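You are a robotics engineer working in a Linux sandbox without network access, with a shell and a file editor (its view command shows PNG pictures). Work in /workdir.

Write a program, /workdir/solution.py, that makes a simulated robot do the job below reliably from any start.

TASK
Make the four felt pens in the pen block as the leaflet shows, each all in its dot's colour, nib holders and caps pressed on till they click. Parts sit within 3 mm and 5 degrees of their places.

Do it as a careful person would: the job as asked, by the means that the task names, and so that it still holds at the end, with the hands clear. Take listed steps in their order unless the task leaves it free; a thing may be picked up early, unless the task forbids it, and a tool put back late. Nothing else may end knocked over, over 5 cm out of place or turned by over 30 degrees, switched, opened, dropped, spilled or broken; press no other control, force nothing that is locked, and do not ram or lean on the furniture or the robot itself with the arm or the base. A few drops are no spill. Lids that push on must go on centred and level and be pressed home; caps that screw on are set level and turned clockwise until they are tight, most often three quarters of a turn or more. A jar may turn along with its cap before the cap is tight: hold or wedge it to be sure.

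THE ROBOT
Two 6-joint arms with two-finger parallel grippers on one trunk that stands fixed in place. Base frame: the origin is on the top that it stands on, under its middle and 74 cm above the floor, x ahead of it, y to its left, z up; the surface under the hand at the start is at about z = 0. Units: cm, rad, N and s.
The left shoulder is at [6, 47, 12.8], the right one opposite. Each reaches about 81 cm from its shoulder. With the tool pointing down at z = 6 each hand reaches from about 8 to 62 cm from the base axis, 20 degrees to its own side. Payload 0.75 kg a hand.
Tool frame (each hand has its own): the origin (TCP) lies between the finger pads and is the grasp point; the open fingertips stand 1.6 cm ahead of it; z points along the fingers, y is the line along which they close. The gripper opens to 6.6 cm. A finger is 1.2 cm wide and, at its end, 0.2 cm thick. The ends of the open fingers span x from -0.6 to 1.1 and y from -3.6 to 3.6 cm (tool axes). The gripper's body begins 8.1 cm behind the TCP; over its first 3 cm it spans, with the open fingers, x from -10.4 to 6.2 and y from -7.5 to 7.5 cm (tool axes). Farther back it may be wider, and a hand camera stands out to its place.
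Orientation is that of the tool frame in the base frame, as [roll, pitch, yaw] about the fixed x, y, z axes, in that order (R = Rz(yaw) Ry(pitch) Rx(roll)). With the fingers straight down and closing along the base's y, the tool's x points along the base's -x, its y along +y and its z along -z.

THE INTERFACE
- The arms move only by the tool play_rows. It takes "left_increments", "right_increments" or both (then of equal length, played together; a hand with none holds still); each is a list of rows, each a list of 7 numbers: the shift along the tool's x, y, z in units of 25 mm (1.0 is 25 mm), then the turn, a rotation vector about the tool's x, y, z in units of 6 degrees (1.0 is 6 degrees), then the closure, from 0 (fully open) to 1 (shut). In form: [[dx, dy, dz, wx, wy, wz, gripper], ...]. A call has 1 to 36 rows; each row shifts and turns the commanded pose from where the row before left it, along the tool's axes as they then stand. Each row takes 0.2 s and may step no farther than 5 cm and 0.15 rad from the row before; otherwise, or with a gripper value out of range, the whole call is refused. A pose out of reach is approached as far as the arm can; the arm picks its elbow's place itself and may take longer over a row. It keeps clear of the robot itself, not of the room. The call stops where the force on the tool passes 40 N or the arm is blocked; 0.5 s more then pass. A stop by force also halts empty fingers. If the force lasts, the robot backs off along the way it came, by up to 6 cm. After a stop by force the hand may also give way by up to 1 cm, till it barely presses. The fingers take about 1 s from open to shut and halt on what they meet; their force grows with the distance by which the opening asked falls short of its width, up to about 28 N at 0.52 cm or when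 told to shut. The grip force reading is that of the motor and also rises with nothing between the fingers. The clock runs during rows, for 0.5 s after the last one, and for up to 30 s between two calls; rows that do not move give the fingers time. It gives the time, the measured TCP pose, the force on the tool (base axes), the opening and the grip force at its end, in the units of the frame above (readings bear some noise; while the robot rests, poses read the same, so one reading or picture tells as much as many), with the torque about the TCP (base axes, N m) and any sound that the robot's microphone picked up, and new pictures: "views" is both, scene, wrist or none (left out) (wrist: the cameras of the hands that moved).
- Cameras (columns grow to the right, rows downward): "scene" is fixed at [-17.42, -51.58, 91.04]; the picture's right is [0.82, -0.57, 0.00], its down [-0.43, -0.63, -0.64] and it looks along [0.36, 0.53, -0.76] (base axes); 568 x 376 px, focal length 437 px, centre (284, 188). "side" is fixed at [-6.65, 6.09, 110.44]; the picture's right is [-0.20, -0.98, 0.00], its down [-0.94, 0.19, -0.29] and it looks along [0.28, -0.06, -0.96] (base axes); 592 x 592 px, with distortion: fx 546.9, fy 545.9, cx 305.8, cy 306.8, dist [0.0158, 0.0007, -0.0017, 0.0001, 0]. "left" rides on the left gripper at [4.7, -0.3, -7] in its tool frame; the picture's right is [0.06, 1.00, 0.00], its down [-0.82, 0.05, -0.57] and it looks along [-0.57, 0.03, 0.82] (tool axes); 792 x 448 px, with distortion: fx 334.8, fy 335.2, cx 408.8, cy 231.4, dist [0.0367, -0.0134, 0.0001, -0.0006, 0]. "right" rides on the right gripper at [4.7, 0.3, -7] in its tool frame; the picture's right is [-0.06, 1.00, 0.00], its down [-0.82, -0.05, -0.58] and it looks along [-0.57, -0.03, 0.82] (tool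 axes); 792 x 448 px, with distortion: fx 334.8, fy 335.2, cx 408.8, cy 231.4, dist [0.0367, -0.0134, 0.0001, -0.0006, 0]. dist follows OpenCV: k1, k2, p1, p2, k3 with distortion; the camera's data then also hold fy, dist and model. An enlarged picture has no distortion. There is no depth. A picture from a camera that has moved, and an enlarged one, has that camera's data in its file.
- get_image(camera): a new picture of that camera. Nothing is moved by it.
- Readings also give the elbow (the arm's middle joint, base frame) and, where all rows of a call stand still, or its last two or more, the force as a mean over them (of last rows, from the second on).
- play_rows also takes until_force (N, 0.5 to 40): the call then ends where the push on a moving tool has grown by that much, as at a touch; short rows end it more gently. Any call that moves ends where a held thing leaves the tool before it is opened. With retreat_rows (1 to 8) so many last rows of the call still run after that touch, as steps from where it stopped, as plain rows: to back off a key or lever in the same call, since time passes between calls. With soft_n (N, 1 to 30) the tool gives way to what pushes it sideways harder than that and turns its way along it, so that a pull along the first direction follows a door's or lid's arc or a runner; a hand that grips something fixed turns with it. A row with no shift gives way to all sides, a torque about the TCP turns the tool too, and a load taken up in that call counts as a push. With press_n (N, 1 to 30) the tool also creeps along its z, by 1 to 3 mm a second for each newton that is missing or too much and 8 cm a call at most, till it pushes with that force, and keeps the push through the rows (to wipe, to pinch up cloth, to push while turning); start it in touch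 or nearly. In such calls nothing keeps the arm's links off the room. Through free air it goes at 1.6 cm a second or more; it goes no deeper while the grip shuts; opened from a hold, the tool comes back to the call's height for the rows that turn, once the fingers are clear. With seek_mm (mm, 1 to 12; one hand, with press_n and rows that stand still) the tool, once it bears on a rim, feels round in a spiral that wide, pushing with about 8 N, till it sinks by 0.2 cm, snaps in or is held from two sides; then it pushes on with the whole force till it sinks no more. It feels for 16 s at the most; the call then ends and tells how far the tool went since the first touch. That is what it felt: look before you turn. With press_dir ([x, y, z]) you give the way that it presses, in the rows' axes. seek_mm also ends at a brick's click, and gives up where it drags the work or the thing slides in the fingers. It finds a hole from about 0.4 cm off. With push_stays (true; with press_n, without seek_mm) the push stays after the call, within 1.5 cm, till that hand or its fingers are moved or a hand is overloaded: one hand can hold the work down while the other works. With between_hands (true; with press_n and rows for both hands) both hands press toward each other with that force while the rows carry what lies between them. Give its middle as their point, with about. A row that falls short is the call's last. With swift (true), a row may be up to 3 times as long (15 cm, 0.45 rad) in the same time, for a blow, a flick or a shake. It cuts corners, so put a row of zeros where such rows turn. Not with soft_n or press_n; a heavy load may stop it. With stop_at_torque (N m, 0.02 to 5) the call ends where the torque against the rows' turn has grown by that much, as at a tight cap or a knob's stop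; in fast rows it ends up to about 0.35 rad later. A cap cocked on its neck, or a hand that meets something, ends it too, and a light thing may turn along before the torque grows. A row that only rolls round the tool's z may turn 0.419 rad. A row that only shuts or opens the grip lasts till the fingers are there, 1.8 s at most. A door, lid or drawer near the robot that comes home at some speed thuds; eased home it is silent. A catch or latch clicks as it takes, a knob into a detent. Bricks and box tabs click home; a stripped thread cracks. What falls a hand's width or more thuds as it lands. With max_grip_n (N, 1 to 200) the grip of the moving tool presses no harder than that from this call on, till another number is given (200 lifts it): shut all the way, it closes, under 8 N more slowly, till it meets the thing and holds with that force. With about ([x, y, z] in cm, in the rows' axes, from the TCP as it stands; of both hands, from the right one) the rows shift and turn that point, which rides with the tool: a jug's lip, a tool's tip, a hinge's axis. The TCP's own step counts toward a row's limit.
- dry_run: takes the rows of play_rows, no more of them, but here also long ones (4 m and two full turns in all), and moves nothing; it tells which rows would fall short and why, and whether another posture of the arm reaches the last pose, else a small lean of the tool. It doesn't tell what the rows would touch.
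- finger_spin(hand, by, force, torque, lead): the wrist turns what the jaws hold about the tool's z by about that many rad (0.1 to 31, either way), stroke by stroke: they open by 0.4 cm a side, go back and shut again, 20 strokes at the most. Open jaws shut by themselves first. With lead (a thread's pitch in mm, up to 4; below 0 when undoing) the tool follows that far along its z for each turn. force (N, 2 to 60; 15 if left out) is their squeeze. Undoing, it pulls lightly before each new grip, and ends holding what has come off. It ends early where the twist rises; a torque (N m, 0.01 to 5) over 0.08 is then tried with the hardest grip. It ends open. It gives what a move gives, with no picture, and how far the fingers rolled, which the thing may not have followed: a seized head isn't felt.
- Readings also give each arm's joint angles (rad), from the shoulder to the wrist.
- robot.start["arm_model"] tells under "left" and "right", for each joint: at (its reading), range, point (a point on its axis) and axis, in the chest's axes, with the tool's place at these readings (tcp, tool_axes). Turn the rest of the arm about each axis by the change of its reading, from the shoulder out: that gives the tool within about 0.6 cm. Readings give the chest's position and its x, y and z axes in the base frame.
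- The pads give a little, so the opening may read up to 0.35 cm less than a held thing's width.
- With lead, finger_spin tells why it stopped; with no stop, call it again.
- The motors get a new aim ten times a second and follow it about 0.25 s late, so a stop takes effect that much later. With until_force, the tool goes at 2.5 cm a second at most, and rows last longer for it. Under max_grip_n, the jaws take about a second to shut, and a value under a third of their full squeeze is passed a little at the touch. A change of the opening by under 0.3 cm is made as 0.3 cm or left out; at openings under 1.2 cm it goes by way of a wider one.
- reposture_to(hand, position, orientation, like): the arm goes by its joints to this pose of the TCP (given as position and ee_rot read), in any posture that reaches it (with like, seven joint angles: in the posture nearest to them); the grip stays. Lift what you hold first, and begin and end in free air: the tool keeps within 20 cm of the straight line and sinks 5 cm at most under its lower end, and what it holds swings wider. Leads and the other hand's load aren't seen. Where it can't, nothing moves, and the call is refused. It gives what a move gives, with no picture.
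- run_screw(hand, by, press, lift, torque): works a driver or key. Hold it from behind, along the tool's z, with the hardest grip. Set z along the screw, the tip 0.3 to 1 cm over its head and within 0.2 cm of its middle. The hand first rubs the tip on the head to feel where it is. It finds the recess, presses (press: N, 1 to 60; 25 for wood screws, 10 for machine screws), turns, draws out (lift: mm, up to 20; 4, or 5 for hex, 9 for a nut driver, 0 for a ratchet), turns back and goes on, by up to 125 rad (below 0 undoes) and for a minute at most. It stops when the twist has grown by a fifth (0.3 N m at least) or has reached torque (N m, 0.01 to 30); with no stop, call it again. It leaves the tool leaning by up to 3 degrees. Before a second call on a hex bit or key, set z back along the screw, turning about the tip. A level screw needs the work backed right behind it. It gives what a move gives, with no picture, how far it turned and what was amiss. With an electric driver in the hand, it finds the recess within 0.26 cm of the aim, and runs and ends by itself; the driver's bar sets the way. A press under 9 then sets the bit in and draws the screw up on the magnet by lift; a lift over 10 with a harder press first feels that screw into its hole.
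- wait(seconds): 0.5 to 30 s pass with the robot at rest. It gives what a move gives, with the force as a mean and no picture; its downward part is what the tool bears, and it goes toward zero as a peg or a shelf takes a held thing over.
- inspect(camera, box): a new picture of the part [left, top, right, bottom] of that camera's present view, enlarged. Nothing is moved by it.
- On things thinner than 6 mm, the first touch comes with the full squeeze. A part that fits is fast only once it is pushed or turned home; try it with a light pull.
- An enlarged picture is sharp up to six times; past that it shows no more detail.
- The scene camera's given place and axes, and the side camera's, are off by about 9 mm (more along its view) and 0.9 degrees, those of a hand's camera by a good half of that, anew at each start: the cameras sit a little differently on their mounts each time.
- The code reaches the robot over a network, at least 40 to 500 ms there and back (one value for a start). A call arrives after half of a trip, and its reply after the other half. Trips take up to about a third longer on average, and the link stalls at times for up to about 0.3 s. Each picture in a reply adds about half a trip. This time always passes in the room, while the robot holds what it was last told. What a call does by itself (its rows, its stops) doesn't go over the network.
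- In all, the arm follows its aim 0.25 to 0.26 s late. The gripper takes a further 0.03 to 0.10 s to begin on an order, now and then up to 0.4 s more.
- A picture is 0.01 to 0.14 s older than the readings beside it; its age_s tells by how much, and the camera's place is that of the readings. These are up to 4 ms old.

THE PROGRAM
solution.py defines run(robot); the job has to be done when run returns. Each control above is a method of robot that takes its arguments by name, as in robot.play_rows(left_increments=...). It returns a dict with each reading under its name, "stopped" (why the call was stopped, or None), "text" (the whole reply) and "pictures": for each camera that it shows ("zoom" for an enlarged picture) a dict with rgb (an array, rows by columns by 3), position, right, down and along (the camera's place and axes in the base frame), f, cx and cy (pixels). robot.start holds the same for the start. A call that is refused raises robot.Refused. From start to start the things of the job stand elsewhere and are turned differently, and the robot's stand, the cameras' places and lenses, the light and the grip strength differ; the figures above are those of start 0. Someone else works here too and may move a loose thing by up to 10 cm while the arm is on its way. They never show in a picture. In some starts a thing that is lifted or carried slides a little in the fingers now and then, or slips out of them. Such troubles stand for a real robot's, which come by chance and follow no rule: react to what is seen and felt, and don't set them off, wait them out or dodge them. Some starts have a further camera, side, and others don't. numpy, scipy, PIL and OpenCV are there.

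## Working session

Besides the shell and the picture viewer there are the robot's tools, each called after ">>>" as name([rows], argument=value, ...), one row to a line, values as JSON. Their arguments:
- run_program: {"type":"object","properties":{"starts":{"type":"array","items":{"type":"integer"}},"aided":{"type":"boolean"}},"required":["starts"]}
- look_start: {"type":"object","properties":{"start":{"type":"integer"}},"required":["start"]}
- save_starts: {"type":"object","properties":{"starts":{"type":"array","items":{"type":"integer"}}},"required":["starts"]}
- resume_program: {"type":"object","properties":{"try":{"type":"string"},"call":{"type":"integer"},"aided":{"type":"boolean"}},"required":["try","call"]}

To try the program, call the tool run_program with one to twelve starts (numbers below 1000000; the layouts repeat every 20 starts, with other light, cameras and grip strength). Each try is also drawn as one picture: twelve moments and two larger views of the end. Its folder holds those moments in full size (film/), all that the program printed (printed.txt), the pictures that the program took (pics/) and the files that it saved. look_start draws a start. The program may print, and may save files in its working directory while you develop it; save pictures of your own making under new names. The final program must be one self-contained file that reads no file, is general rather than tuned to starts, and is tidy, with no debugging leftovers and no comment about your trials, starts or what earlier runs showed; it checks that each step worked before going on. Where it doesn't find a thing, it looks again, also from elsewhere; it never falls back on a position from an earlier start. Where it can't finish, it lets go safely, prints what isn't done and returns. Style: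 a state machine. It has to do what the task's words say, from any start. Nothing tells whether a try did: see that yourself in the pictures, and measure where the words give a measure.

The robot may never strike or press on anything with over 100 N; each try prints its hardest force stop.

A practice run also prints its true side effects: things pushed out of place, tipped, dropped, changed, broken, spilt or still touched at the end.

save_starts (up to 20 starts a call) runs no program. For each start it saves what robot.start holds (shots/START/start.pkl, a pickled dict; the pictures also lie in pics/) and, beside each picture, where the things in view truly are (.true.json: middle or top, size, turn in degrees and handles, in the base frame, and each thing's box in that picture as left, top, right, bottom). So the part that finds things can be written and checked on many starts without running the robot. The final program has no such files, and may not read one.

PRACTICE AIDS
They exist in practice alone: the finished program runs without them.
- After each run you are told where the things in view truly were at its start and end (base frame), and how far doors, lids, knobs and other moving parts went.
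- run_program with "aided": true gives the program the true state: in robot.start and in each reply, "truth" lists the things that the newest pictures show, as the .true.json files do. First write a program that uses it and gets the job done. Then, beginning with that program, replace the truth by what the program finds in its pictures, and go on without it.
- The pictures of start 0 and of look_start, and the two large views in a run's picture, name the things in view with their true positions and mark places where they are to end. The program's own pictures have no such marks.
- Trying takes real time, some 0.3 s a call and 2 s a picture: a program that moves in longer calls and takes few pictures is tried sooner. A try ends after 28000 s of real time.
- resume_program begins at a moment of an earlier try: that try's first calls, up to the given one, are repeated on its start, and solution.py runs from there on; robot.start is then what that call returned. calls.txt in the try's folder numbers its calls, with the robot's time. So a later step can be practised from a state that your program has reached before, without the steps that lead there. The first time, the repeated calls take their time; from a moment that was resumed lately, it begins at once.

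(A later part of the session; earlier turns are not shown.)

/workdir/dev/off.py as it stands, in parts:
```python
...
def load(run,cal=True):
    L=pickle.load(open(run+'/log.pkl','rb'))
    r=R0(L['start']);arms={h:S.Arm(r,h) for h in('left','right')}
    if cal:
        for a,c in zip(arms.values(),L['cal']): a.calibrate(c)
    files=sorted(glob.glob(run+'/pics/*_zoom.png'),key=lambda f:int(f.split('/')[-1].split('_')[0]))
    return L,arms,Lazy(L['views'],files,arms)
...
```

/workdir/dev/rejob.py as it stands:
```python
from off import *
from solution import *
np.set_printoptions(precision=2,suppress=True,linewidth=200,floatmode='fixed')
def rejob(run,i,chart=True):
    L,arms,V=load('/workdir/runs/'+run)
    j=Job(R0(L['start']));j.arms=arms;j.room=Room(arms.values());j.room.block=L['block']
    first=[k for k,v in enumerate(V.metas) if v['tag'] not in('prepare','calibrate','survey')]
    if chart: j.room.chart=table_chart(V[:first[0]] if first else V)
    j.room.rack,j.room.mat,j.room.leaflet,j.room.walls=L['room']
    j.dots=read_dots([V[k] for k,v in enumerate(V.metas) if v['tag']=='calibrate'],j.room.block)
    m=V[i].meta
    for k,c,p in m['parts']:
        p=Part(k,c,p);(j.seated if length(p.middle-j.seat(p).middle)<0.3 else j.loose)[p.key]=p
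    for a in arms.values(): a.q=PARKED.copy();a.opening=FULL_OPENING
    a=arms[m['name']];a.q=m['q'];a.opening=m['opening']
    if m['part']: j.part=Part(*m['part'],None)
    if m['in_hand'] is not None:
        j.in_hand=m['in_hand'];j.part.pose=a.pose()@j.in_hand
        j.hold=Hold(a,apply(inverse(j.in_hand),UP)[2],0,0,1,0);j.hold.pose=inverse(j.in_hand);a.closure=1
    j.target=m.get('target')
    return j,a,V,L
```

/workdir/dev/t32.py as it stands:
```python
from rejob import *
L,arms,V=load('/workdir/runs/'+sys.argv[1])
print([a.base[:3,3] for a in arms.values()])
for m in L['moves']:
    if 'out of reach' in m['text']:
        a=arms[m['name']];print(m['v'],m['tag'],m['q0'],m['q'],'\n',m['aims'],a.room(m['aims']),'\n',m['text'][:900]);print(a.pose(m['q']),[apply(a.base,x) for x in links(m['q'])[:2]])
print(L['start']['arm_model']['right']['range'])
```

>>> run_program(starts=[50,56,37,38,39,51])

```text
start 50: the program ran to its end; ended at 1129 s after 618 calls; force stops 0; side effects: none; picture: runs/019_start50/film.png
truly, at the start (base frame, cm): red pen barrel middle [29.5, 30.1, 5.3], turned -90.0 degrees; red ink core middle [22.6, 35.2, 5.7], turned -90.0 degrees; yellow pen barrel middle [29.6, 40.1, 5.3], turned -90.0 degrees; yellow ink core middle [22.5, 25.2, 5.7], turned -90.0 degrees; green pen barrel middle [29.5, 25.1, 5.3], turned -90.0 degrees; green ink core middle [22.6, 40.2, 5.7], turned -90.0 degrees; blue pen barrel middle [29.6, 35.1, 5.3], turned -90.0 degrees; blue ink core middle [22.5, 30.2, 5.7], turned -90.0 degrees; red nib holder middle [16.1, -13.7, 0.9], turned -60.0 degrees; red jumbo cap middle [10.0, -21.9, 1.1], turned -104.0 degrees; yellow nib holder middle [21.3, -31.8, 1.6], turned 176.0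 degrees; yellow jumbo cap middle [26.7, -33.1, 1.8], turned -175.0 degrees; green nib holder middle [32.6, -35.5, 1.6], turned -24.0 degrees; green jumbo cap middle [30.5, -30.5, 2.8], turned -90.0 degrees; blue nib holder middle [21.1, -43.7, 1.7], turned -126.0 degrees; blue jumbo cap middle [40.3, -39.5, 1.1], turned -175.0 degrees
truly, at the end (base frame, cm): red pen barrel middle [27.4, 6.7, 5.5], turned 19.0 degrees; red ink core middle [27.4, 6.7, 6.3], turned 5.0 degrees; yellow pen barrel middle [27.4, 1.9, 5.5], turned -1.0 degrees; yellow ink core middle [27.4, 1.8, 6.3], turned 120.0 degrees; green pen barrel middle [27.4, -2.9, 5.5], turned 41.0 degrees; green ink core middle [27.5, -2.9, 6.3], turned -49.0 degrees; blue pen barrel middle [27.4, -7.7, 5.5], turned 48.0 degrees; blue ink core middle [27.5, -7.8, 6.3], turned 81.0 degrees; red nib holder middle [27.4, 6.7, 11.3], turned 93.0 degrees; red jumbo cap middle [27.4, 6.7, 12.6], turned -109.0 degrees; yellow nib holder middle [27.4, 1.8, 11.3], turned 164.0 degrees; yellow jumbo cap middle [27.4, 1.8, 12.7], turned -75.0 degrees; green nib holder middle [27.4, -2.9, 11.3], turned -95.0 degrees; green jumbo cap middle [27.4, -2.9, 12.6], turned 140.0 degrees; blue nib holder middle [27.4, -7.7, 11.3], turned 54.0 degrees; blue jumbo cap middle [27.4, -7.7, 12.6], turned -41.0 degrees
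Setback: the yellow cap is not where it was.
All four pens are made.

start 56: the program ran to its end; ended at 971 s after 560 calls; force stops 0; side effects: none; picture: runs/019_start56/film.png
truly, at the start (base frame, cm): red pen barrel middle [35.1, 35.9, 5.3], turned -88.0 degrees; red ink core middle [27.9, 40.7, 5.7], turned -88.0 degrees; yellow pen barrel middle [34.8, 45.9, 5.3], turned -88.0 degrees; yellow ink core middle [28.2, 30.7, 5.7], turned -88.0 degrees; green pen barrel middle [35.2, 30.9, 5.3], turned -88.0 degrees; green ink core middle [27.8, 45.7, 5.7], turned -88.0 degrees; blue pen barrel middle [34.9, 40.9, 5.3], turned -88.0 degrees; blue ink core middle [28.1, 35.7, 5.7], turned -88.0 degrees; red nib holder middle [43.0, -41.9, 0.9], turned -47.0 degrees; red jumbo cap middle [28.8, -15.4, 1.8], turned -58.0 degrees; yellow nib holder middle [27.7, -22.8, 1.6], turned 153.0 degrees; yellow jumbo cap middle [33.4, -26.3, 1.8], turned 116.0 degrees; green nib holder middle [29.2, -27.7, 3.1], turned -94.0 degrees; green jumbo cap middle [36.5, -23.2, 2.8], turned -94.0 degrees; blue nib holder middle [45.7, -34.6, 0.9], turned -115.0 degrees; blue jumbo cap middle [19.9, -42.0, 1.1], turned 109.0 degrees
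truly, at the end (base frame, cm): red pen barrel middle [32.4, 11.7, 5.5], turned -1.0 degrees; red ink core middle [32.4, 11.8, 6.3], turned -74.0 degrees; yellow pen barrel middle [32.4, 7.0, 5.5], turned -20.0 degrees; yellow ink core middle [32.5, 6.9, 6.3], turned 4.0 degrees; green pen barrel middle [32.4, 2.1, 5.5], turned 42.0 degrees; green ink core middle [32.3, 2.1, 6.3], turned -146.0 degrees; blue pen barrel middle [32.4, -2.6, 5.5], turned 107.0 degrees; blue ink core middle [32.4, -2.7, 6.3], turned 17.0 degrees; red nib holder middle [32.4, 11.7, 11.3], turned -44.0 degrees; red jumbo cap middle [32.4, 11.7, 12.6], turned -85.0 degrees; yellow nib holder middle [32.4, 6.9, 11.3], turned -99.0 degrees; yellow jumbo cap middle [32.4, 6.9, 12.6], turned -158.0 degrees; green nib holder middle [32.4, 2.1, 11.3], turned 156.0 degrees; green jumbo cap middle [32.4, 2.1, 12.6], turned 115.0 degrees; blue nib holder middle [32.4, -2.6, 11.2], turned -47.0 degrees; blue jumbo cap middle [32.4, -2.6, 12.6], turned -78.0 degrees
All four pens are made.

start 37: the program ran to its end; ended at 1661 s after 745 calls; force stops 0; side effects: none; picture: runs/019_start37/film.png
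truly, at the start (base frame, cm): red pen barrel middle [35.1, 19.5, 5.3], turned -93.0 degrees; red ink core middle [28.4, 24.8, 5.7], turned -93.0 degrees; yellow pen barrel middle [35.6, 29.5, 5.3], turned -93.0 degrees; yellow ink core middle [27.9, 14.8, 5.7], turned -93.0 degrees; green pen barrel middle [34.9, 14.5, 5.3], turned -93.0 degrees; green ink core middle [28.6, 29.8, 5.7], turned -93.0 degrees; blue pen barrel middle [35.4, 24.5, 5.3], turned -93.0 degrees; blue ink core middle [28.1, 19.8, 5.7], turned -93.0 degrees; red nib holder middle [32.0, -52.5, 1.6], turned -108.0 degrees; red jumbo cap middle [43.0, -30.0, 1.1], turned 27.0 degrees; yellow nib holder middle [28.5, -40.5, 3.1], turned -90.0 degrees; yellow jumbo cap middle [33.4, -45.4, 1.8], turned 151.0 degrees; green nib holder middle [26.6, -45.1, 1.6], turned -171.0 degrees; green jumbo cap middle [33.1, -40.4, 1.9], turned -54.0 degrees; blue nib holder middle [29.1, -23.4, 0.8], turned -149.0 degrees; blue jumbo cap middle [28.6, -57.9, 1.1], turned -154.0 degrees
truly, at the end (base frame, cm): red pen barrel middle [32.4, -3.3, 5.5], turned -115.0 degrees; red ink core middle [32.4, -3.2, 6.3], turned 114.0 degrees; yellow pen barrel middle [32.4, -8.1, 5.5], turned 92.0 degrees; yellow ink core middle [32.4, -8.2, 6.3], turned 9.0 degrees; green pen barrel middle [32.4, -12.9, 5.5], turned 131.0 degrees; green ink core middle [32.5, -12.9, 6.3], turned -41.0 degrees; blue pen barrel middle [32.4, -17.7, 5.5], turned 100.0 degrees; blue ink core middle [32.4, -17.7, 6.3], turned -6.0 degrees; red nib holder middle [32.4, -3.3, 11.3], turned -55.0 degrees; red jumbo cap middle [32.4, -3.3, 12.6], turned -47.0 degrees; yellow nib holder middle [32.4, -8.1, 11.3], turned 170.0 degrees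; yellow jumbo cap middle [32.4, -8.1, 12.6], turned -73.0 degrees; green nib holder middle [32.4, -12.9, 11.3], turned 105.0 degrees; green jumbo cap middle [32.4, -12.9, 12.6], turned -87.0 degrees; blue nib holder middle [32.4, -17.7, 11.3], turned -53.0 degrees; blue jumbo cap middle [32.4, -17.7, 12.6], turned -38.0 degrees
Setback: the blue barrel is not where it was.
Setback: the blue barrel is not where it was.
Setback: the right arm stopped: out of reach.
Setback: the block's holes are not where they were.
Setback: the block's holes are not where they were.
Setback: the green barrel is not where it was.
All four pens are made.

start 38: the program ran to its end; ended at 870 s after 487 calls; force stops 0; side effects: none; picture: runs/019_start38/film.png
truly, at the start (base frame, cm): red pen barrel middle [37.1, 27.0, 5.3], turned -62.0 degrees; red ink core middle [28.5, 28.1, 5.7], turned -62.0 degrees; yellow pen barrel middle [32.4, 35.8, 5.3], turned -62.0 degrees; yellow ink core middle [33.2, 19.3, 5.7], turned -62.0 degrees; green pen barrel middle [39.4, 22.6, 5.3], turned -62.0 degrees; green ink core middle [26.2, 32.5, 5.7], turned -62.0 degrees; blue pen barrel middle [34.7, 31.4, 5.3], turned -62.0 degrees; blue ink core middle [30.9, 23.7, 5.7], turned -62.0 degrees; red nib holder middle [45.5, -48.2, 0.8], turned -23.0 degrees; red jumbo cap middle [27.0, -54.8, 1.1], turned 115.0 degrees; yellow nib holder middle [29.1, -35.8, 3.1], turned -88.0 degrees; yellow jumbo cap middle [38.5, -41.7, 1.8], turned -51.0 degrees; green nib holder middle [33.1, -38.6, 1.6], turned -29.0 degrees; green jumbo cap middle [34.7, -33.0, 1.8], turned -56.0 degrees; blue nib holder middle [42.5, -21.0, 0.9], turned 146.0 degrees; blue jumbo cap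 middle [54.0, -31.3, 1.1], turned -150.0 degrees
truly, at the end (base frame, cm): red pen barrel middle [32.4, 1.8, 5.5], turned 47.0 degrees; red ink core middle [32.4, 1.8, 6.3], turned 57.0 degrees; yellow pen barrel middle [32.4, -3.0, 5.5], turned 26.0 degrees; yellow ink core middle [32.4, -3.0, 6.3], turned -75.0 degrees; green pen barrel middle [32.5, -7.8, 5.5], turned -75.0 degrees; green ink core middle [32.4, -7.9, 6.3], turned 45.0 degrees; blue pen barrel middle [32.4, -12.6, 5.5], turned 15.0 degrees; blue ink core middle [32.4, -12.6, 6.3], turned -38.0 degrees; red nib holder middle [32.4, 1.8, 11.3], turned -27.0 degrees; red jumbo cap middle [32.4, 1.8, 12.6], turned -61.0 degrees; yellow nib holder middle [32.4, -3.1, 11.3], turned 172.0 degrees; yellow jumbo cap middle [32.4, -3.1, 12.6], turned -77.0 degrees; green nib holder middle [32.5, -7.8, 11.3], turned -75.0 degrees; green jumbo cap middle [32.4, -7.8, 12.6], turned -76.0 degrees; blue nib holder middle [32.4, -12.6, 11.3], turned -57.0 degrees; blue jumbo cap middle [32.4, -12.6, 12.6], turned -60.0 degrees
All four pens are made.

start 39: the program ran to its end; ended at 1460 s after 636 calls; force stops 0; side effects: none; picture: runs/019_start39/film.png
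truly, at the start (base frame, cm): red pen barrel middle [34.4, 14.9, 5.3], turned -83.0 degrees; red ink core middle [26.8, 19.1, 5.7], turned -83.0 degrees; yellow pen barrel middle [33.2, 24.8, 5.3], turned -83.0 degrees; yellow ink core middle [28.0, 9.1, 5.7], turned -83.0 degrees; green pen barrel middle [34.9, 9.9, 5.3], turned -83.0 degrees; green ink core middle [26.3, 24.0, 5.7], turned -83.0 degrees; blue pen barrel middle [33.8, 19.9, 5.3], turned -83.0 degrees; blue ink core middle [27.4, 14.1, 5.7], turned -83.0 degrees; red nib holder middle [44.0, -50.7, 0.9], turned -105.0 degrees; red jumbo cap middle [43.8, -29.3, 1.1], turned -104.0 degrees; yellow nib holder middle [31.6, -42.3, 1.6], turned 124.0 degrees; yellow jumbo cap middle [38.2, -48.8, 1.8], turned -58.0 degrees; green nib holder middle [34.0, -47.9, 1.7], turned 31.0 degrees; green jumbo cap middle [38.0, -42.8, 1.8], turned 2.0 degrees; blue nib holder middle [43.3, -61.2, 0.9], turned -46.0 degrees; blue jumbo cap middle [16.9, -65.2, 1.1], turned -126.0 degrees
truly, at the end (base frame, cm): red pen barrel middle [32.4, -8.3, 5.5], turned -94.0 degrees; red ink core middle [32.5, -8.4, 6.3], turned 26.0 degrees; yellow pen barrel middle [32.4, -13.1, 5.5], turned -3.0 degrees; yellow ink core middle [32.5, -13.1, 6.3], turned -120.0 degrees; green pen barrel middle [32.4, -17.9, 5.5], turned 129.0 degrees; green ink core middle [32.4, -17.9, 6.3], turned -44.0 degrees; blue pen barrel middle [32.4, -22.6, 5.5], turned -43.0 degrees; blue ink core middle [32.4, -22.6, 6.3], turned 136.0 degrees; red nib holder middle [32.4, -8.3, 11.3], turned 55.0 degrees; red jumbo cap middle [32.4, -8.3, 12.6], turned 94.0 degrees; yellow nib holder middle [32.4, -13.1, 11.3], turned -72.0 degrees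; yellow jumbo cap middle [32.4, -13.1, 12.6], turned -75.0 degrees; green nib holder middle [32.4, -17.9, 11.3], turned -61.0 degrees; green jumbo cap middle [32.4, -17.9, 12.6], turned -51.0 degrees; blue nib holder middle [32.4, -22.6, 11.3], turned -35.0 degrees; blue jumbo cap middle [32.4, -22.6, 12.6], turned -70.0 degrees
Setback: the right arm stopped: out of reach.
Setback: the right arm stopped: out of reach.
Setback: the right arm stopped: out of reach.
All four pens are made.

start 51: the program ran to its end; ended at 910 s after 534 calls; force stops 0; side effects: none; picture: runs/019_start51/film.png
truly, at the start (base frame, cm): red pen barrel middle [29.4, 25.0, 5.3], turned -92.0 degrees; red ink core middle [22.6, 30.3, 5.7], turned -92.0 degrees; yellow pen barrel middle [29.8, 35.0, 5.3], turned -92.0 degrees; yellow ink core middle [22.2, 20.3, 5.7], turned -92.0 degrees; green pen barrel middle [29.2, 20.1, 5.3], turned -92.0 degrees; green ink core middle [22.8, 35.3, 5.7], turned -92.0 degrees; blue pen barrel middle [29.6, 30.0, 5.3], turned -92.0 degrees; blue ink core middle [22.4, 25.3, 5.7], turned -92.0 degrees; red nib holder middle [38.6, -38.6, 0.8], turned -2.0 degrees; red jumbo cap middle [43.7, -28.7, 1.1], turned -175.0 degrees; yellow nib holder middle [27.5, -41.1, 1.6], turned 37.0 degrees; yellow jumbo cap middle [23.2, -32.7, 1.8], turned 37.0 degrees; green nib holder middle [22.2, -42.0, 1.6], turned -54.0 degrees; green jumbo cap middle [30.5, -35.5, 2.8], turned -90.0 degrees; blue nib holder middle [33.7, -53.3, 0.9], turned -23.0 degrees; blue jumbo cap middle [15.1, -20.2, 1.1], turned 164.0 degrees
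truly, at the end (base frame, cm): red pen barrel middle [27.4, 1.7, 5.5], turned 0.0 degrees; red ink core middle [27.4, 1.8, 6.3], turned -44.0 degrees; yellow pen barrel middle [27.4, -3.1, 5.5], turned 69.0 degrees; yellow ink core middle [27.4, -3.1, 6.3], turned -5.0 degrees; green pen barrel middle [27.4, -7.9, 5.5], turned -13.0 degrees; green ink core middle [27.5, -7.8, 6.3], turned -26.0 degrees; blue pen barrel middle [27.4, -12.7, 5.5], turned 84.0 degrees; blue ink core middle [27.4, -12.7, 6.3], turned -7.0 degrees; red nib holder middle [27.4, 1.7, 11.3], turned -25.0 degrees; red jumbo cap middle [27.4, 1.7, 12.6], turned -71.0 degrees; yellow nib holder middle [27.4, -3.1, 11.3], turned -74.0 degrees; yellow jumbo cap middle [27.4, -3.2, 12.7], turned -105.0 degrees; green nib holder middle [27.4, -7.9, 11.3], turned -70.0 degrees; green jumbo cap middle [27.4, -7.9, 12.6], turned 169.0 degrees; blue nib holder middle [27.4, -12.6, 11.3], turned -13.0 degrees; blue jumbo cap middle [27.4, -12.6, 12.7], turned -40.0 degrees
All four pens are made.
```

```bash
cd /workdir/dev; cat sm.sh; ./sm.sh 019 | cut -c1-200; python3 t32.py 019_start39 | cut -c1-420; python3 t32.py 019_start37 | cut -c1-420
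```

```text
#!/bin/bash
# short report of a batch: sm.sh 016
for d in /workdir/runs/$1_*; do echo "== $(basename $d) $(tail -1 $d/notes.txt)"; python3 - $d <<'PY'
import sys,re
L=open(sys.argv[1]+'/notes.txt').read().splitlines();last='';n=0;out=[];pk=[]
for l in L:
    w=l.split()
    if '== pick' in l: last=l;out.append(w[3][0]+w[4][:2]+':'+w[7][0]+w[9]+('^' if w[11]!='0' else ''))
    if '== lay_down' in l: out[-1]+='*'
    show=re.search('SETBACK|closer|thud|leant',l) or (w[1]=='found' and w[2]!='[]')
    f=[float(x) for x in re.findall(r'-?\d+\.\d+',l)]
    if w[1]=='held' and (f[0]<0.55 or w[3]!='1'): show=1
    if w[1]=='pick' and (f[0]<0.55 or len(f)>1 and f[1]<0.55): show=1
    if w[1]=='pen' and f[0]<0.5 or w[1]=='check' and (f[0]<0.5 or max(map(abs,f[1:4]))>0.35): show=1
    if w[1]=='settled' and (f[3]>9 or max(map(abs,f[:3]))>0.3): show=1
    if w[1]=='poke' and f[6]>(-0.12 if f[0]==8.9 and 'holder' in last else -0.4): show=1
    if w[1]=='press' and int(w[2])>18: show=1
    if w[1]=='hole' and int(w[2])<3: show=1
    if show: print('  ',l[:125],'|',out[-1] if out else '')
print('  ',' '.join(out))
PY
done
== 019_start37 v211 cpu 179.63
   v27 pick 0.17 0.76 | bba:l45
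   v27 SETBACK the blue barrel is not where it was | bba:l45
   v41 closer green barrel [35.10 14.41  4.91] False | bba:l45
   v44 closer green barrel [ 30.87 -41.96   1.89] False | bba:l45
   v47 closer green barrel [ 34.70 -39.17   1.84] False | bba:l45
   v60 pick 0.08 0.07 | bba:r0
   v60 SETBACK the blue barrel is not where it was | bba:r0
   v74 closer yellow barrel [ 34.24 -43.45   1.95] False | bba:r0
   v77 closer yellow barrel [ 31.83 -47.65   1.93] False | bba:r0
   v77 SETBACK the right arm stopped: out of reach | bba:r0
   v91 closer green core [ 25.83 -46.22   6.47] False | bba:r0
   v102 hole 1 [-0.03  0.03 -0.02] | bba:l55^
   v102 SETBACK the block's holes are not where they were | bba:l55^
   v104 hole 1 [-0.01  0.04 -0.03] | bba:l55^
   v104 SETBACK the block's holes are not where they were | bba:l55^
   v139 pen 0.31 [-0.08  0.16 -0.01] [-0.00 -0.00  1.00] | gco:l55^
   v139 SETBACK the green barrel is not where it was | gco:l55^
   v179 held 0.55 4 [ 0.08 -0.01  0.03 -0.00 -0.03] | gho:r135^*
   bba:l45 bba:r0 bba:l55^* bba:r45 gba:l35 yba:l25 rba:l15 bco:l55^ gco:l55^ yco:l25 rco:l15 rho:r55^ yho:r15^ bho:r120^* bho:r45^ gho:r135^* gho:l45^ rca:r45^ yca:r35^ gca:r55^ bca:r35^
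== 019_start38 v123 cpu 91.29
   v89 pen 0.47 [ 0.02  0.05 -0.05] [0.01 0.00 1.00] | gho:r78^
   bba:l35 gba:l15 yba:l15 rba:l0 bco:l55^ gco:l25 yco:l15 rco:l15 rho:r55^ yho:r0 gho:r78^ bho:r65^ rca:r55^ yca:r45^ gca:r55^ bca:r78^
== 019_start39 v163 cpu 193.57
   v22 SETBACK the right arm stopped: out of reach | 
   v22 SETBACK the right arm stopped: out of reach | 
   v22 SETBACK the right arm stopped: out of reach | 
   v58 pick 0.48 0.70 [-0.52  0.15  0.09] [ 0.00 -0.01  1.00] | bba:r55^
   v95 held 0.79 4 [ 0.20  0.02  0.79  0.01 -0.01] | yco:r15
   bba:r55^ gba:r25 yba:l35 rba:l25 bco:r25 gco:l65^ yco:r15 rco:l25 bho:r55^ rho:r105^* rho:l55^ yho:r90^* yho:r45^ gho:r65^ yca:r55^ gca:r35^ bca:r78^ rca:r90^* rca:l35^
== 019_start50 v150 cpu 199.37
   v78 poke 8.90 [-0.03  0.04  0.59] [0.10 0.20 0.03] 7.60 | yho:r55^
   v79 poke 8.90 [0.03 0.05 0.56] [0.19 0.29 0.07] 7.10 | yho:r55^
   v80 poke 8.90 [ 0.20 -0.00  0.62] [0.19 0.29 0.07] 7.90 | yho:r55^
   v81 poke 8.90 [0.12 0.09 0.45] [0.18 0.40 0.11] 8.00 | yho:r55^
   v82 poke 8.90 [-0.13  0.10  0.39] [0.04 0.33 0.04] 8.10 | yho:r55^
   v88 pen 0.48 [-0.01  0.14 -0.01] [ 0.00 -0.01  1.00] | rho:l78^
   v93 pick 0.98 0.54 [ 0.09 -0.03  0.06] [-0.98  0.03 -0.21] | bho:r120^
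   v94 held 0.53 4 [ 0.13  0.01  0.02  0.01 -0.02] | bho:r120^*
   v99 poke 8.90 [0.01 0.05 0.42] [-0.00 -0.18 -0.04] 5.00 | bho:l45^
   v100 poke 8.90 [-0.00 -0.04  0.67] [ 0.01 -0.28 -0.03] 6.70 | bho:l45^
   v101 poke 8.90 [ 0.12 -0.03  0.51] [ 0.16 -0.23 -0.04] 5.00 | bho:l45^
   v102 poke 8.90 [0.03 0.18 0.50] [ 0.14 -0.06 -0.05] 6.10 | bho:l45^
   v103 poke 8.90 [-0.11  0.16  0.55] [-0.01 -0.08 -0.03] 5.90 | bho:l45^
   v104 poke 8.90 [-0.11 -0.03  0.47] [-0.07 -0.22 -0.01] 6.40 | bho:l45^
   v108 settled [-0.17  0.09  0.34] 7.90 | gho:r78^
   v113 pick 0.00 0.10 | yca:r35^
   v113 SETBACK the yellow cap is not where it was | yca:r35^
   bba:l15 gba:l0 yba:l0 rba:l0 bco:l25 gco:l15 yco:l0 rco:l0 yho:r55^ rho:l78^ bho:r120^* bho:l45^ gho:r78^ yca:r35^ yca:r45^ gca:r15^ bca:r45 rca:r45
== 019_start51 v128 cpu 113.05
   v30 poke 3.00 [-0.01 -0.02  0.57] [ 0.01 -0.17 -0.24] 1.30 | bba:l25
   v30 poke 3.00 [-0.01 -0.02  0.57] [ 0.08 -0.44 -0.34] 8.90 | bba:l25
   v61 poke 8.90 [0.06 0.05 0.47] [ 0.05 -0.04  0.01] 6.50 | gco:l25
   bba:l25 gba:l15 yba:l0 rba:l0 bco:l35^ gco:l25 yco:l15 rco:l15 rho:r55^ yho:r65^ gho:r65^ bho:r45^ yca:r55^ gca:r15^ bca:r35^ rca:r90* rca:r35^
== 019_start56 v134 cpu 106.03
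   v54 poke 3.00 [-0.05  0.04  0.52] [ 0.21 -0.31 -0.14] 14.90 | rba:l0
   v94 pick 0.54 0.66 [-0.05  0.15  0.13] [-0.00  0.00  1.00] | gho:r15^
   v97 poke 8.90 [0.06 0.05 0.51] [0.10 0.22 0.05] 8.60 | gho:r15^
   bba:l15 gba:l0 yba:l0 rba:l0 bco:l15 gco:l15 yco:l0 rco:l0 rho:r55 yho:r45^ gho:r15^ bho:r45^ rca:r55^ gca:r15^ yca:r55^ bca:r90* bca:r35^
[array([ 5.99, 47.01, 12.82]), array([  5.99, -46.99,  12.82])]
23 survey [ 0.13 -0.17  1.66  0.46  2.02  0.78] [-1.14 -0.64  2.31  0.86  1.56  1.38] 
 [[ 0.09 -0.21  1.69  0.48  2.00  0.80]
 [-0.00 -0.24  1.73  0.50  1.97  0.84]
 [-0.09 -0.27  1.78  0.53  1.94  0.88]
 [-0.17 -0.30  1.82  0.56  1.91  0.92]
 [-0.26 -0.33  1.86  0.59  1.88  0.96]
 [-0.34 -0.36  1.91  0.61  1.85  1.01]
 [-0.43 -0.39  1.95  0.64  1.82  1.05]
 [-0.51 -0.42  1.99  0.67  1.79  1.09]
 [-0.60 -0.45  2.03  0.69  1.76  1.12]
 [-0.68 -0.48  2.08  0.72  1.73  1.16]
 [-0.76 -0.51  2.12  0.75  1.70  1.20]
 [-0.85 -0.54  2.16  0.77  1.67  1.24]
 [-0.93 -0.57  2.20  0.80  1.64  1.28]
 [-1.01 -0.60  2.24  0.83  1.61  1.32]
 [-1.09 -0.63  2.29  0.85  1.58  1.36]
 [-1.16 -0.65  2.32  0.87  1.56  1.39]
 [-1.19 -0.66  2.34  0.88  1.55  1.41]
 [-1.19 -0.66  2.34  0.88  1.55  1.41]] [0.10 0.13 0.16 0.19 0.22 0.25 0.28 0.31 0.34 0.37 0.40 0.43 0.46 0.49 0.41 0.34 0.31 0.31] 
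 clock: 138.6
left_position: [24.6, 47.0, 33.86]
left_ee_rot: [3.138, 0.091, 3.14]
left_wrist_force: [1.9, 1.0, 0.4]
left_torque: [-0.04, -0.06, -0.01]
left_gripper_width: 6.6
left_grasp_force: 0.0
left_joint angles: [0.003, -0.55, 0.0, 1.7, -0.003, 1.902, 0.0]
left_elbow: [-4.59, 47.01, 41.5]
right_position: [26.27, -54.8, 24.4]
right_ee_rot: [3.075, -0.862, 0.599]
right_wrist_force: [1.4, -1.6, 1.1]
right_torque: [0.05, 0.06, 0.14]
right_gripper_width: 6.6
right_grasp_force: 0.0
right_joint angles: [-1.14, -0.637, 0.0, 2.313, 0.862, 1.564, 1.382]
right_elbow: [0.49, -35.11, 40.49]
right hand out of reach, approached as far as the arm can: row 17 (row 17: the arm would meet the robot's body; short by 0.5 cm and 0.052 rad)
right joints allow a turn about the tool's z of: [1.571, -4.363]
chest position: [-0.01, 0.01, 12.82]
chest axes: [[1.0, 0.0, 0.0], [0.0, 1.0, 0.0], [0.0, 0.0, 1.0]]
[[  0.59   0.56   0.58  25.12]
 [  0.41  -0.83   0.38 -54.63]
 [  0.70   0.01  -0.72  22.75]
 [  0.00   0.00   0.00   1.00]] [array([  0.54, -35.13,  40.48]), array([ 13.00, -62.24,  37.35])]
23 prepare [-1.14 -0.64  2.31  0.86  1.56  1.38] [-1.14 -0.63  2.28  0.87  1.56  1.39] 
 [[-1.14 -0.62  2.25  0.86  1.56  1.38]
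 [-1.14 -0.59  2.14  0.86  1.56  1.38]
 [-1.14 -0.56  2.03  0.86  1.56  1.38]
 [-1.14 -0.53  1.92  0.86  1.56  1.38]
 [-1.14 -0.49  1.81  0.86  1.56  1.38]
 [-1.14 -0.46  1.69  0.86  1.56  1.38]
 [-1.14 -0.43  1.57  0.86  1.56  1.38]
 [-1.12 -0.40  1.49  0.84  1.57  1.36]
 [-1.05 -0.43  1.52  0.79  1.59  1.28]
 [-0.99 -0.44  1.53  0.74  1.61  1.20]
 [-0.92 -0.44  1.54  0.69  1.63  1.12]
 [-0.85 -0.45  1.55  0.64  1.65  1.04]
 [-0.79 -0.46  1.56  0.59  1.67  0.96]
 [-0.72 -0.47  1.58  0.54  1.69  0.88]
 [-0.66 -0.48  1.59  0.49  1.71  0.80]
 [-0.59 -0.49  1.60  0.45  1.73  0.72]
 [-0.53 -0.49  1.61  0.40  1.75  0.64]
 [-0.47 -0.50  1.62  0.35  1.77  0.57]
 [-0.40 -0.51  1.63  0.30  1.79  0.49]
 [-0.34 -0.52  1.64  0.25  1.81  0.41]
 [-0.27 -0.53  1.65  0.20  1.82  0.33]
 [-0.21 -0.54  1.67  0.15  1.84  0.25]
 [-0.14 -0.54  1.68  0.11  1.86  0.17]
 [-0.08 -0.55  1.69  0.06  1.88  0.10]
 [-0.02 -0.56  1.70  0.02  1.90  0.03]
 [ 0.00 -0.56  1.70 -0.00  1.90  0.00]
 [ 0.00 -0.56  1.70 -0.00  1.90  0.00]] [0.36 0.36 0.36 0.36 0.36 0.36 0.36 0.38 0.45 0.49 0.47 0.45 0.43 0.41 0.39 0.37 0.35 0.33 0.31 0.29 0.28 0.26 0.24 0.22 0.20 0.20 0.20] 
 clock: 143.0
left_position: [24.55, 47.0, 33.78]
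left_ee_rot: [-3.14, 0.092, -3.135]
left_wrist_force: [1.8, 0.1, 3.1]
left_torque: [0.05, 0.1, 0.0]
left_gripper_width: 6.6
left_grasp_force: 0.1
left_joint angles: [0.0, -0.553, 0.0, 1.705, 0.0, 1.899, 0.005]
left_elbow: [-4.69, 47.0, 41.5]
right_position: [26.5, -55.34, 25.26]
right_ee_rot: [3.035, -0.862, 0.622]
right_wrist_force: [-0.9, 2.0, -1.1]
right_torque: [-0.06, 0.08, 0.01]
right_gripper_width: 6.6
right_grasp_force: 0.1
right_joint angles: [-1.145, -0.635, 0.0, 2.283, 0.866, 1.562, 1.386]
right_elbow: [0.6, -35.09, 40.49]
right hand out of reach, approached as far as the arm can: row 1 (row 1: the arm would meet the robot's body; short by 0.7 cm and 0.017 rad)
right joints allow a turn about the tool's z of: [1.571, -4.363]
chest position: [-0.01, 0.01, 12.82]
chest axes: [[1.0, 0.0, 0.0], [0.0, 1.0, 0.0], [0.0, 0.0, 1.0]]
[[  0.58   0.55   0.60  25.39]
 [  0.42  -0.83   0.36 -55.20]
 [  0.70   0.04  -0.72  23.59]
 [  0.00   0.00   0.00   1.00]] [array([  0.61, -35.16,  40.51]), array([ 12.99, -62.39,  38.19])]
23 prepare [-1.14 -0.63  2.28  0.87  1.56  1.39] [-1.15 -0.59  2.12  0.87  1.56  1.39] 
 [[-1.15 -0.62  2.22  0.87  1.56  1.39]
 [-1.15 -0.59  2.11  0.87  1.56  1.39]
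 [-1.15 -0.56  2.00  0.87  1.56  1.39]
 [-1.15 -0.52  1.89  0.87  1.56  1.39]
 [-1.15 -0.49  1.78  0.87  1.56  1.39]
 [-1.15 -0.45  1.66  0.87  1.56  1.39]
 [-1.15 -0.42  1.54  0.87  1.56  1.39]
 [-1.11 -0.41  1.49  0.83  1.58  1.34]
 [-1.04 -0.43  1.52  0.78  1.60  1.26]
 [-0.98 -0.44  1.53  0.73  1.62  1.18]
 [-0.91 -0.45  1.54  0.68  1.64  1.11]
 [-0.85 -0.45  1.55  0.64  1.65  1.03]
 [-0.78 -0.46  1.57  0.59  1.67  0.95]
 [-0.72 -0.47  1.58  0.54  1.69  0.87]
 [-0.65 -0.48  1.59  0.49  1.71  0.79]
 [-0.59 -0.49  1.60  0.44  1.73  0.72]
 [-0.52 -0.49  1.61  0.39  1.75  0.64]
 [-0.46 -0.50  1.62  0.35  1.77  0.56]
 [-0.40 -0.51  1.63  0.30  1.79  0.48]
 [-0.33 -0.52  1.64  0.25  1.81  0.41]
 [-0.27 -0.53  1.66  0.20  1.82  0.33]
 [-0.21 -0.54  1.67  0.15  1.84  0.25]
 [-0.14 -0.54  1.68  0.10  1.86  0.17]
 [-0.08 -0.55  1.69  0.06  1.88  0.09]
 [-0.02 -0.56  1.70  0.02  1.90  0.03]
 [ 0.00 -0.56  1.70 -0.00  1.90  0.00]
 [ 0.00 -0.56  1.70 -0.00  1.90  0.00]] [0.35 0.35 0.35 0.35 0.35 0.35 0.35 0.39 0.46 0.48 0.46 0.45 0.43 0.41 0.39 0.37 0.35 0.33 0.31 0.29 0.28 0.26 0.24 0.22 0.20 0.20 0.20] 
 clock: 147.8
left_position: [24.61, 47.03, 33.8]
left_ee_rot: [-3.14, 0.089, 3.14]
left_wrist_force: [2.0, -0.7, 1.2]
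left_torque: [0.03, -0.11, 0.01]
left_gripper_width: 6.6
left_grasp_force: 0.0
left_joint angles: [-0.005, -0.548, 0.0, 1.702, 0.002, 1.901, -0.005]
left_elbow: [-4.6, 47.0, 41.51]
right_position: [27.68, -57.95, 29.55]
right_ee_rot: [2.86, -0.836, 0.745]
right_wrist_force: [-0.2, 2.0, -2.3]
right_torque: [-0.05, -0.07, -0.11]
right_gripper_width: 6.6
right_grasp_force: 0.1
right_joint angles: [-1.147, -0.593, 0.0, 2.117, 0.869, 1.564, 1.391]
right_elbow: [1.1, -36.2, 40.98]
right hand out of reach, approached as far as the arm can: row 3 (row 3: the arm would meet the robot's body; short by 3.2 cm and 0.07 rad)
right joints allow a turn about the tool's z of: [1.571, -4.363]
chest position: [-0.01, 0.01, 12.82]
chest axes: [[1.0, 0.0, 0.0], [0.0, 1.0, 0.0], [0.0, 0.0, 1.
[[  0.55   0.54   0.64  26.73]
 [  0.49  -0.83   0.28 -57.99]
 [  0.68   0.15  -0.72  27.81]
 [  0.00   0.00   0.00   1.00]] [array([  1.14, -36.22,  41.03]), array([ 13.45, -63.54,  42.42])]
[[-3.05433, 3.05433], [-1.81514, 1.22173], [0.0, 0.0], [0.03491, 3.10669], [-3.05433, 3.05433], [-1.8326, 2.19911], [-3.05433, 3.05433]]
[array([ 6.01, 46.99, 12.81]), array([  6.01, -47.01,  12.81])]
78 survey [-0.41 -0.12  1.82  0.17  1.59 -2.25] [-1.14 -0.38  2.20  0.41  1.47 -2.01] 
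 [[-0.45 -0.16  1.85  0.19  1.58 -2.23]
 [-0.55 -0.20  1.90  0.22  1.56 -2.20]
 [-0.65 -0.23  1.95  0.25  1.55 -2.17]
 [-0.74 -0.26  2.00  0.28  1.53 -2.14]
 [-0.83 -0.29  2.05  0.32  1.51 -2.10]
 [-0.93 -0.32  2.10  0.35  1.50 -2.07]
 [-1.02 -0.35  2.15  0.38  1.48 -2.04]
 [-1.11 -0.38  2.19  0.41  1.47 -2.01]
 [-1.21 -0.42  2.24  0.44  1.45 -1.98]
 [-1.28 -0.44  2.28  0.47  1.44 -1.96]
 [-1.32 -0.45  2.30  0.48  1.44 -1.94]
 [-1.32 -0.45  2.30  0.48  1.44 -1.94]] [0.49 0.52 0.55 0.57 0.59 0.57 0.48 0.39 0.29 0.22 0.18 0.18] 
 clock: 464.2
left_position: [24.34, 46.88, 33.63]
left_ee_rot: [-3.135, 0.085, 3.137]
left_wrist_force: [0.2, -0.1, -0.1]
left_torque: [0.02, -0.03, -0.01]
left_gripper_width: 3.0
left_grasp_force: 0.0
left_joint angles: [-0.002, -0.557, 0.0, 1.712, 0.009, 1.901, -0.005]
left_elbow: [-4.81, 46.99, 41.4]
right_position: [21.92, -62.61, 17.18]
right_ee_rot: [-3.124, 0.433, -2.34]
right_wrist_force: [1.0, -2.7, 1.1]
right_torque: [0.06, 0.06, 0.1]
right_gripper_width: 3.0
right_grasp_force: 0.1
right_joint angles: [-1.14, -0.379, 0.0, 2.203, 0.41, 1.471, -2.011]
right_elbow: [3.71, -42.0, 42.89]
right hand out of reach, approached as far as the arm can: row 9 (row 9: the arm would meet the robot's body; short by 1.1 cm and 0.105 rad)
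right joints allow a turn about the tool's z of: [5.061, -1.047]
chest position: [0.01, -0.01, 12.81]
chest axes: [[1.0, 0.0, 0.0], [0.0, 1.0, 0.0], [0.0, 0.0,
[[ -0.62  -0.71   0.33  21.98]
 [ -0.64   0.70   0.31 -62.35]
 [ -0.45  -0.02  -0.89  17.64]
 [  0.00   0.00   0.00   1.00]] [array([  3.70, -41.98,  42.89]), array([ 15.83, -68.36,  35.33])]
[[-3.05433, 3.05433], [-1.81514, 1.22173], [0.0, 0.0], [0.03491, 3.10669], [-3.05433, 3.05433], [-1.8326, 2.19911], [-3.05433, 3.05433]]
```

```bash
cd /workdir/dev; head -110 ../runs/019_start37/notes.txt | grep -v review | cut -c1-160
```

```text
v16 == survey  cpu 7 
v25 found [] [32.04 22.34 -0.06] [ 31.54 -43.26  -0.00] None (np.float64(84.25), np.float64(-78.5))
v25 ways [4.4]
v25 == pick blue barrel cpu 32 left lean 45 roll 0 h 5.0
v27 pick 0.17 0.76
v27 SETBACK the blue barrel is not where it was
v27 == recover blue barrel cpu 33 
v27 == survey  cpu 33 
v41 closer green barrel [35.10 14.41  4.91] False
v44 closer green barrel [ 30.87 -41.96   1.89] False
v47 closer green barrel [ 34.70 -39.17   1.84] False
v59 found [] [32.04 22.09 -0.05] [ 31.69 -43.26  -0.00] [48.29 -4.66 -0.04] (np.float64(72.5), np.float64(-78.5))
v59 ways [0.9]
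v59 == pick blue barrel cpu 53 right lean 0 roll 0 h 7.0
v60 pick 0.08 0.07
v60 SETBACK the blue barrel is not where it was
v60 == recover blue barrel cpu 53 
v60 == survey  cpu 53 
v74 closer yellow barrel [ 34.24 -43.45   1.95] False
v77 closer yellow barrel [ 31.83 -47.65   1.93] False
v77 SETBACK the right arm stopped: out of reach
v77 == recover None cpu 67 
v77 == survey  cpu 67 
v91 closer green core [ 25.83 -46.22   6.47] False
v98 found [] [31.79 22.34 -0.05] [ 31.54 -43.26  -0.00] [48.54 -4.91 -0.04] (np.float64(73.0), np.float64(-78.5))
v98 ways [4.6]
v98 == pick blue barrel cpu 82 left lean 55 roll 3 h 7.0
v100 pick 0.99 0.72 [-0.11 -0.02 -0.10] [-0.01  0.01  1.00]
v100 settled [-0.05 -0.15  0.02] 1.70
v100 lookouts [-3.06  7.39  0.00] 0.58 [-5.66  5.66  0.00] 0.55
v101 held 0.63 1 [-0.04 -0.00  0.06  0.00  0.01]
v102 held 0.64 1 [-0.03 -0.02  0.02 -0.00  0.00]
v102 hole 1 [-0.03  0.03 -0.02]
v102 SETBACK the block's holes are not where they were
v102 == recover blue barrel cpu 84 
v102 lookouts [-3.06  7.39  0.00] 0.58 [-5.66  5.66  0.00] 0.55
v103 held 0.64 1 [ 0.03  0.00  0.00 -0.00 -0.00]
v104 held 0.67 1 [-0.01  0.01  0.00  0.00  0.00]
v104 hole 1 [-0.01  0.04 -0.03]
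v104 SETBACK the block's holes are not where they were
v104 == recover blue barrel cpu 85 
v104 == lay_down blue barrel cpu 85 
v105 held 0.66 1 [-0.01 -0.01  0.01 -0.00  0.00]
v105 ways [4.3]
v105 == pick blue barrel cpu 88 right lean 45 roll 0 h 5.0
v107 pick 0.87 0.64 [-0.65  0.30 -0.09] [0.02 1.00 0.05]
v107 settled [-0.02  0.08  0.08] -3.20
v107 lookouts [4.50 0.00 0.00] 0.82 [-0.00 -4.50  0.00] 0.82
v108 held 0.73 1 [ 0.10  0.00 -0.11  0.00  0.02]
v109 held 0.76 1 [-0.02 -0.01  0.00 -0.00  0.00]
v109 hole 13 [0.03 0.00 0.02]
v110 held 0.74 1 [ 0.01 -0.01 -0.00 -0.00 -0.00]
v110 poke 3.00 [0.03 0.01 0.51] [-0.15  0.13 -0.74] 3.00
v110 seat 0.00 [-0.14  0.13 -0.02] 1.60
v111 check 0.77 [-0.14  0.12 -0.16] [-0.00  0.01  1.00]
v111 ways [2.8]
v111 == pick green barrel cpu 92 left lean 35 roll 0 h 6.0
v113 pick 0.96 0.71 [0.02 0.36 0.08] [-0.01  0.00  1.00]
v113 settled [-0.01  0.04  0.09] 0.30
v113 lookouts [1.72 4.16 0.00] 0.76 [-4.16  1.72  0.00] 0.76
v114 held 0.65 1 [-0.08  0.05  0.13  0.01 -0.02]
v115 held 0.68 1 [-0.11 -0.01  0.04 -0.00  0.01]
v115 hole 4 [ 0.02 -0.01  0.01]
v116 held 0.64 1 [ 0.07  0.01  0.01  0.00 -0.02]
v116 poke 3.00 [0.04 0.02 0.53] [ 0.04 -0.16 -0.78] 1.70
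v116 seat 0.00 [ 0.05 -0.09  0.02] 4.60
v117 check 0.84 [ 0.06 -0.24 -0.17] [-0.00 -0.01  1.00]
v117 ways [1.7]
v117 == pick yellow barrel cpu 95 left lean 25 roll 0 h 7.0
v119 pick 0.95 0.75 [-0.10 -0.04  0.29] [-0.00 -0.01  1.00]
v119 settled [-0.03  0.05 -0.06] 1.40
v119 lookouts [-3.00  0.00  0.00] 0.88 [1.72 4.16 0.00] 0.76
v120 held 0.70 1 [ 0.05  0.03  0.07  0.00 -0.00]
v121 held 0.64 1 [ 0.01  0.00 -0.01  0.00  0.00]
v121 hole 4 [ 0.00 -0.00 -0.03]
v122 held 0.69 1 [-0.08 -0.03  0.02 -0.00  0.01]
v122 poke 3.00 [-0.01 -0.05  0.64] [ 0.07 -0.06 -0.75] 1.40
v122 seat 0.00 [ 0.07 -0.04  0.11] 1.90
v123 check 0.82 [ 0.02 -0.01  0.00] [-0.01  0.01  1.00]
v123 ways [1.3]
v123 == pick red barrel cpu 99 left lean 15 roll 0 h 7.0
v125 pick 1.00 0.72 [ 0.14 -0.16 -0.03] [-0.01  0.01  1.00]
v125 settled [-0.06 -0.02 -0.04] 2.50
v125 lookouts [1.15 2.77 0.00] 0.84 [-2.77 -1.15  0.00] 0.84
v126 held 0.67 1 [-0.07 -0.01  0.06 -0.00 -0.00]
v127 held 0.70 1 [-0.00  0.01  0.00  0.00 -0.00]
v127 hole 5 [0.01 0.03 0.02]
v128 held 0.68 1 [-0.04 -0.04  0.00 -0.00  0.00]
v128 poke 3.00 [-0.05 -0.05  0.54] [ 0.10 -0.06 -0.87] 2.70
v128 seat 0.00 [ 0.07 -0.11 -0.04] 2.30
v129 check 0.76 [ 0.03 -0.00 -0.14] [-0.00 -0.00  1.00]
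v129 ways [4.8]
v129 == pick blue core cpu 101 left lean 55 roll 3 h 8.9
v131 pick 1.00 0.79 [-0.10 -0.26 -0.15] [0.00 0.01 1.00]
v131 settled [0.04 0.04 0.05] -0.40
v131 lookouts [-5.66  5.66  0.00] 0.42 [0.00 8.00 0.00] 0.30
v132 held 0.77 1 [-0.03 -0.01 -0.03  0.00  0.00]
v133 held 0.78 1 [ 0.02  0.00 -0.03  0.00 -0.00]
v133 pen 0.56 [-0.00 -0.03 -0.01] [ 0.00 -0.00  1.00]
v134 held 0.75 1 [-0.05 -0.00  0.01 -0.00  0.00]
v134 poke 8.90 [0.00 0.01 0.76] [ 0.00 -0.08 -0.94] 1.60
v134 seat 1.25 [-0.06 -0.12 -0.16] 1.90
v135 check 0.83 [-0.05 -0.02 -0.03] [0.00 0.01 1.00]
v135 ways [4.1]
v135 == pick green core cpu 104 left lean 55 roll 3 h 8.9
v137 pick 0.99 0.79 [-0.07 -0.21  0.16] [-0.00  0.01  1.00]
```

```bash
cd /workdir/dev; python3 - <<'EOF'
import pickle,numpy as np
np.set_printoptions(precision=2,suppress=True,linewidth=200)
D=pickle.load(open('/tmp/D.pkl','rb'))
for name in('left','right'):
    w=np.array([d[1][0] for d in D if d[0]==name]);b=np.array([d[2] for d in D if d[0]==name])==1
    print(name,'ok low',np.sort(w[~b])[:8],'ok high',np.sort(w[~b])[-8:],'\n bad <-1',np.sort(w[b&(w<-1)])[::-1][:14],'bad >1',np.sort(w[b&(w>1)])[:24])
EOF
cat ov.py; python3 ov.py 019_start37 17,18,26,27,60,101,102,138,139 0.75 3
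```

```text
left ok low [-1.35 -1.35 -1.35 -1.34 -1.34 -1.34 -1.33 -1.33] ok high [0.94 0.96 1.01 1.04 1.05 1.07 1.13 1.14] 
 bad <-1 [-1.04 -1.12 -1.16 -1.22 -1.28 -1.3  -1.35 -1.35 -1.36 -1.36 -1.36 -1.36 -1.36 -1.37] bad >1 [1.01 1.02 1.05 1.14 1.17 1.23 1.24]
right ok low [-1.15 -1.14 -1.13 -1.12 -1.12 -1.11 -1.11 -1.11] ok high [1.34 1.34 1.35 1.35 1.35 1.35 1.35 1.36] 
 bad <-1 [-1.01 -1.04 -1.04 -1.05 -1.11 -1.18 -1.21 -1.21 -1.21 -1.22 -1.23 -1.23 -1.23 -1.24] bad >1 [1.01 1.06 1.09 1.1  1.11 1.12 1.13 1.15 1.15 1.19 1.22 1.23 1.24 1.29 1.31 1.32 1.34 1.34 1.34 1.34 1.35 1.35 1.35 1.35]
# overlay: python3 ov.py run first last [scale] ; draws the known parts (at next view's state) on the views
import sys
from off import *
def draw(v,meta,col=(255,0,255)):
    im=v.raw.copy()
    parts=[S.Part(*p) for p in meta['parts']]
    if meta['in_hand'] is not None and v.meta['in_hand'] is not None:
        parts.append(S.Part(*meta['part'],v.tool@meta['in_hand']))
    for p in parts:
        if not v.shows(p.ends).any(): continue
        pts,_=p.outline(v,[o for o in parts if o is not p],0.25)
        pts=pts[pts[:,2]>S.sunk(p)]
        for x,y in v.project(pts): cv2.circle(im,(int(round(x)),int(round(y))),1,col,-1)
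    return im
if __name__=='__main__':
    run='/workdir/runs/'+sys.argv[1];L,arms,V=load(run)
    idx=[]
    for a in sys.argv[2].split(','):
        b=a.split('-');idx+=list(range(int(b[0]),int(b[-1])+1))
    ims=[]
    for i in idx:
        im=draw(V[i],V[min(i+1,len(V)-1)].meta if V[min(i+1,len(V)-1)].tag==V[i].tag else V[i].meta) if len(sys.argv)<6 else V[i].raw.copy()
        cv2.putText(im,'%d %s'%(i,V[i].tag),(3,24),0,0.9,(255,0,255),2);ims.append(im)
    mont(ims,'/tmp/ov.png',int(sys.argv[4]) if len(sys.argv)>4 else 2,float(sys.argv[3]) if len(sys.argv)>3 else 0.75)
```

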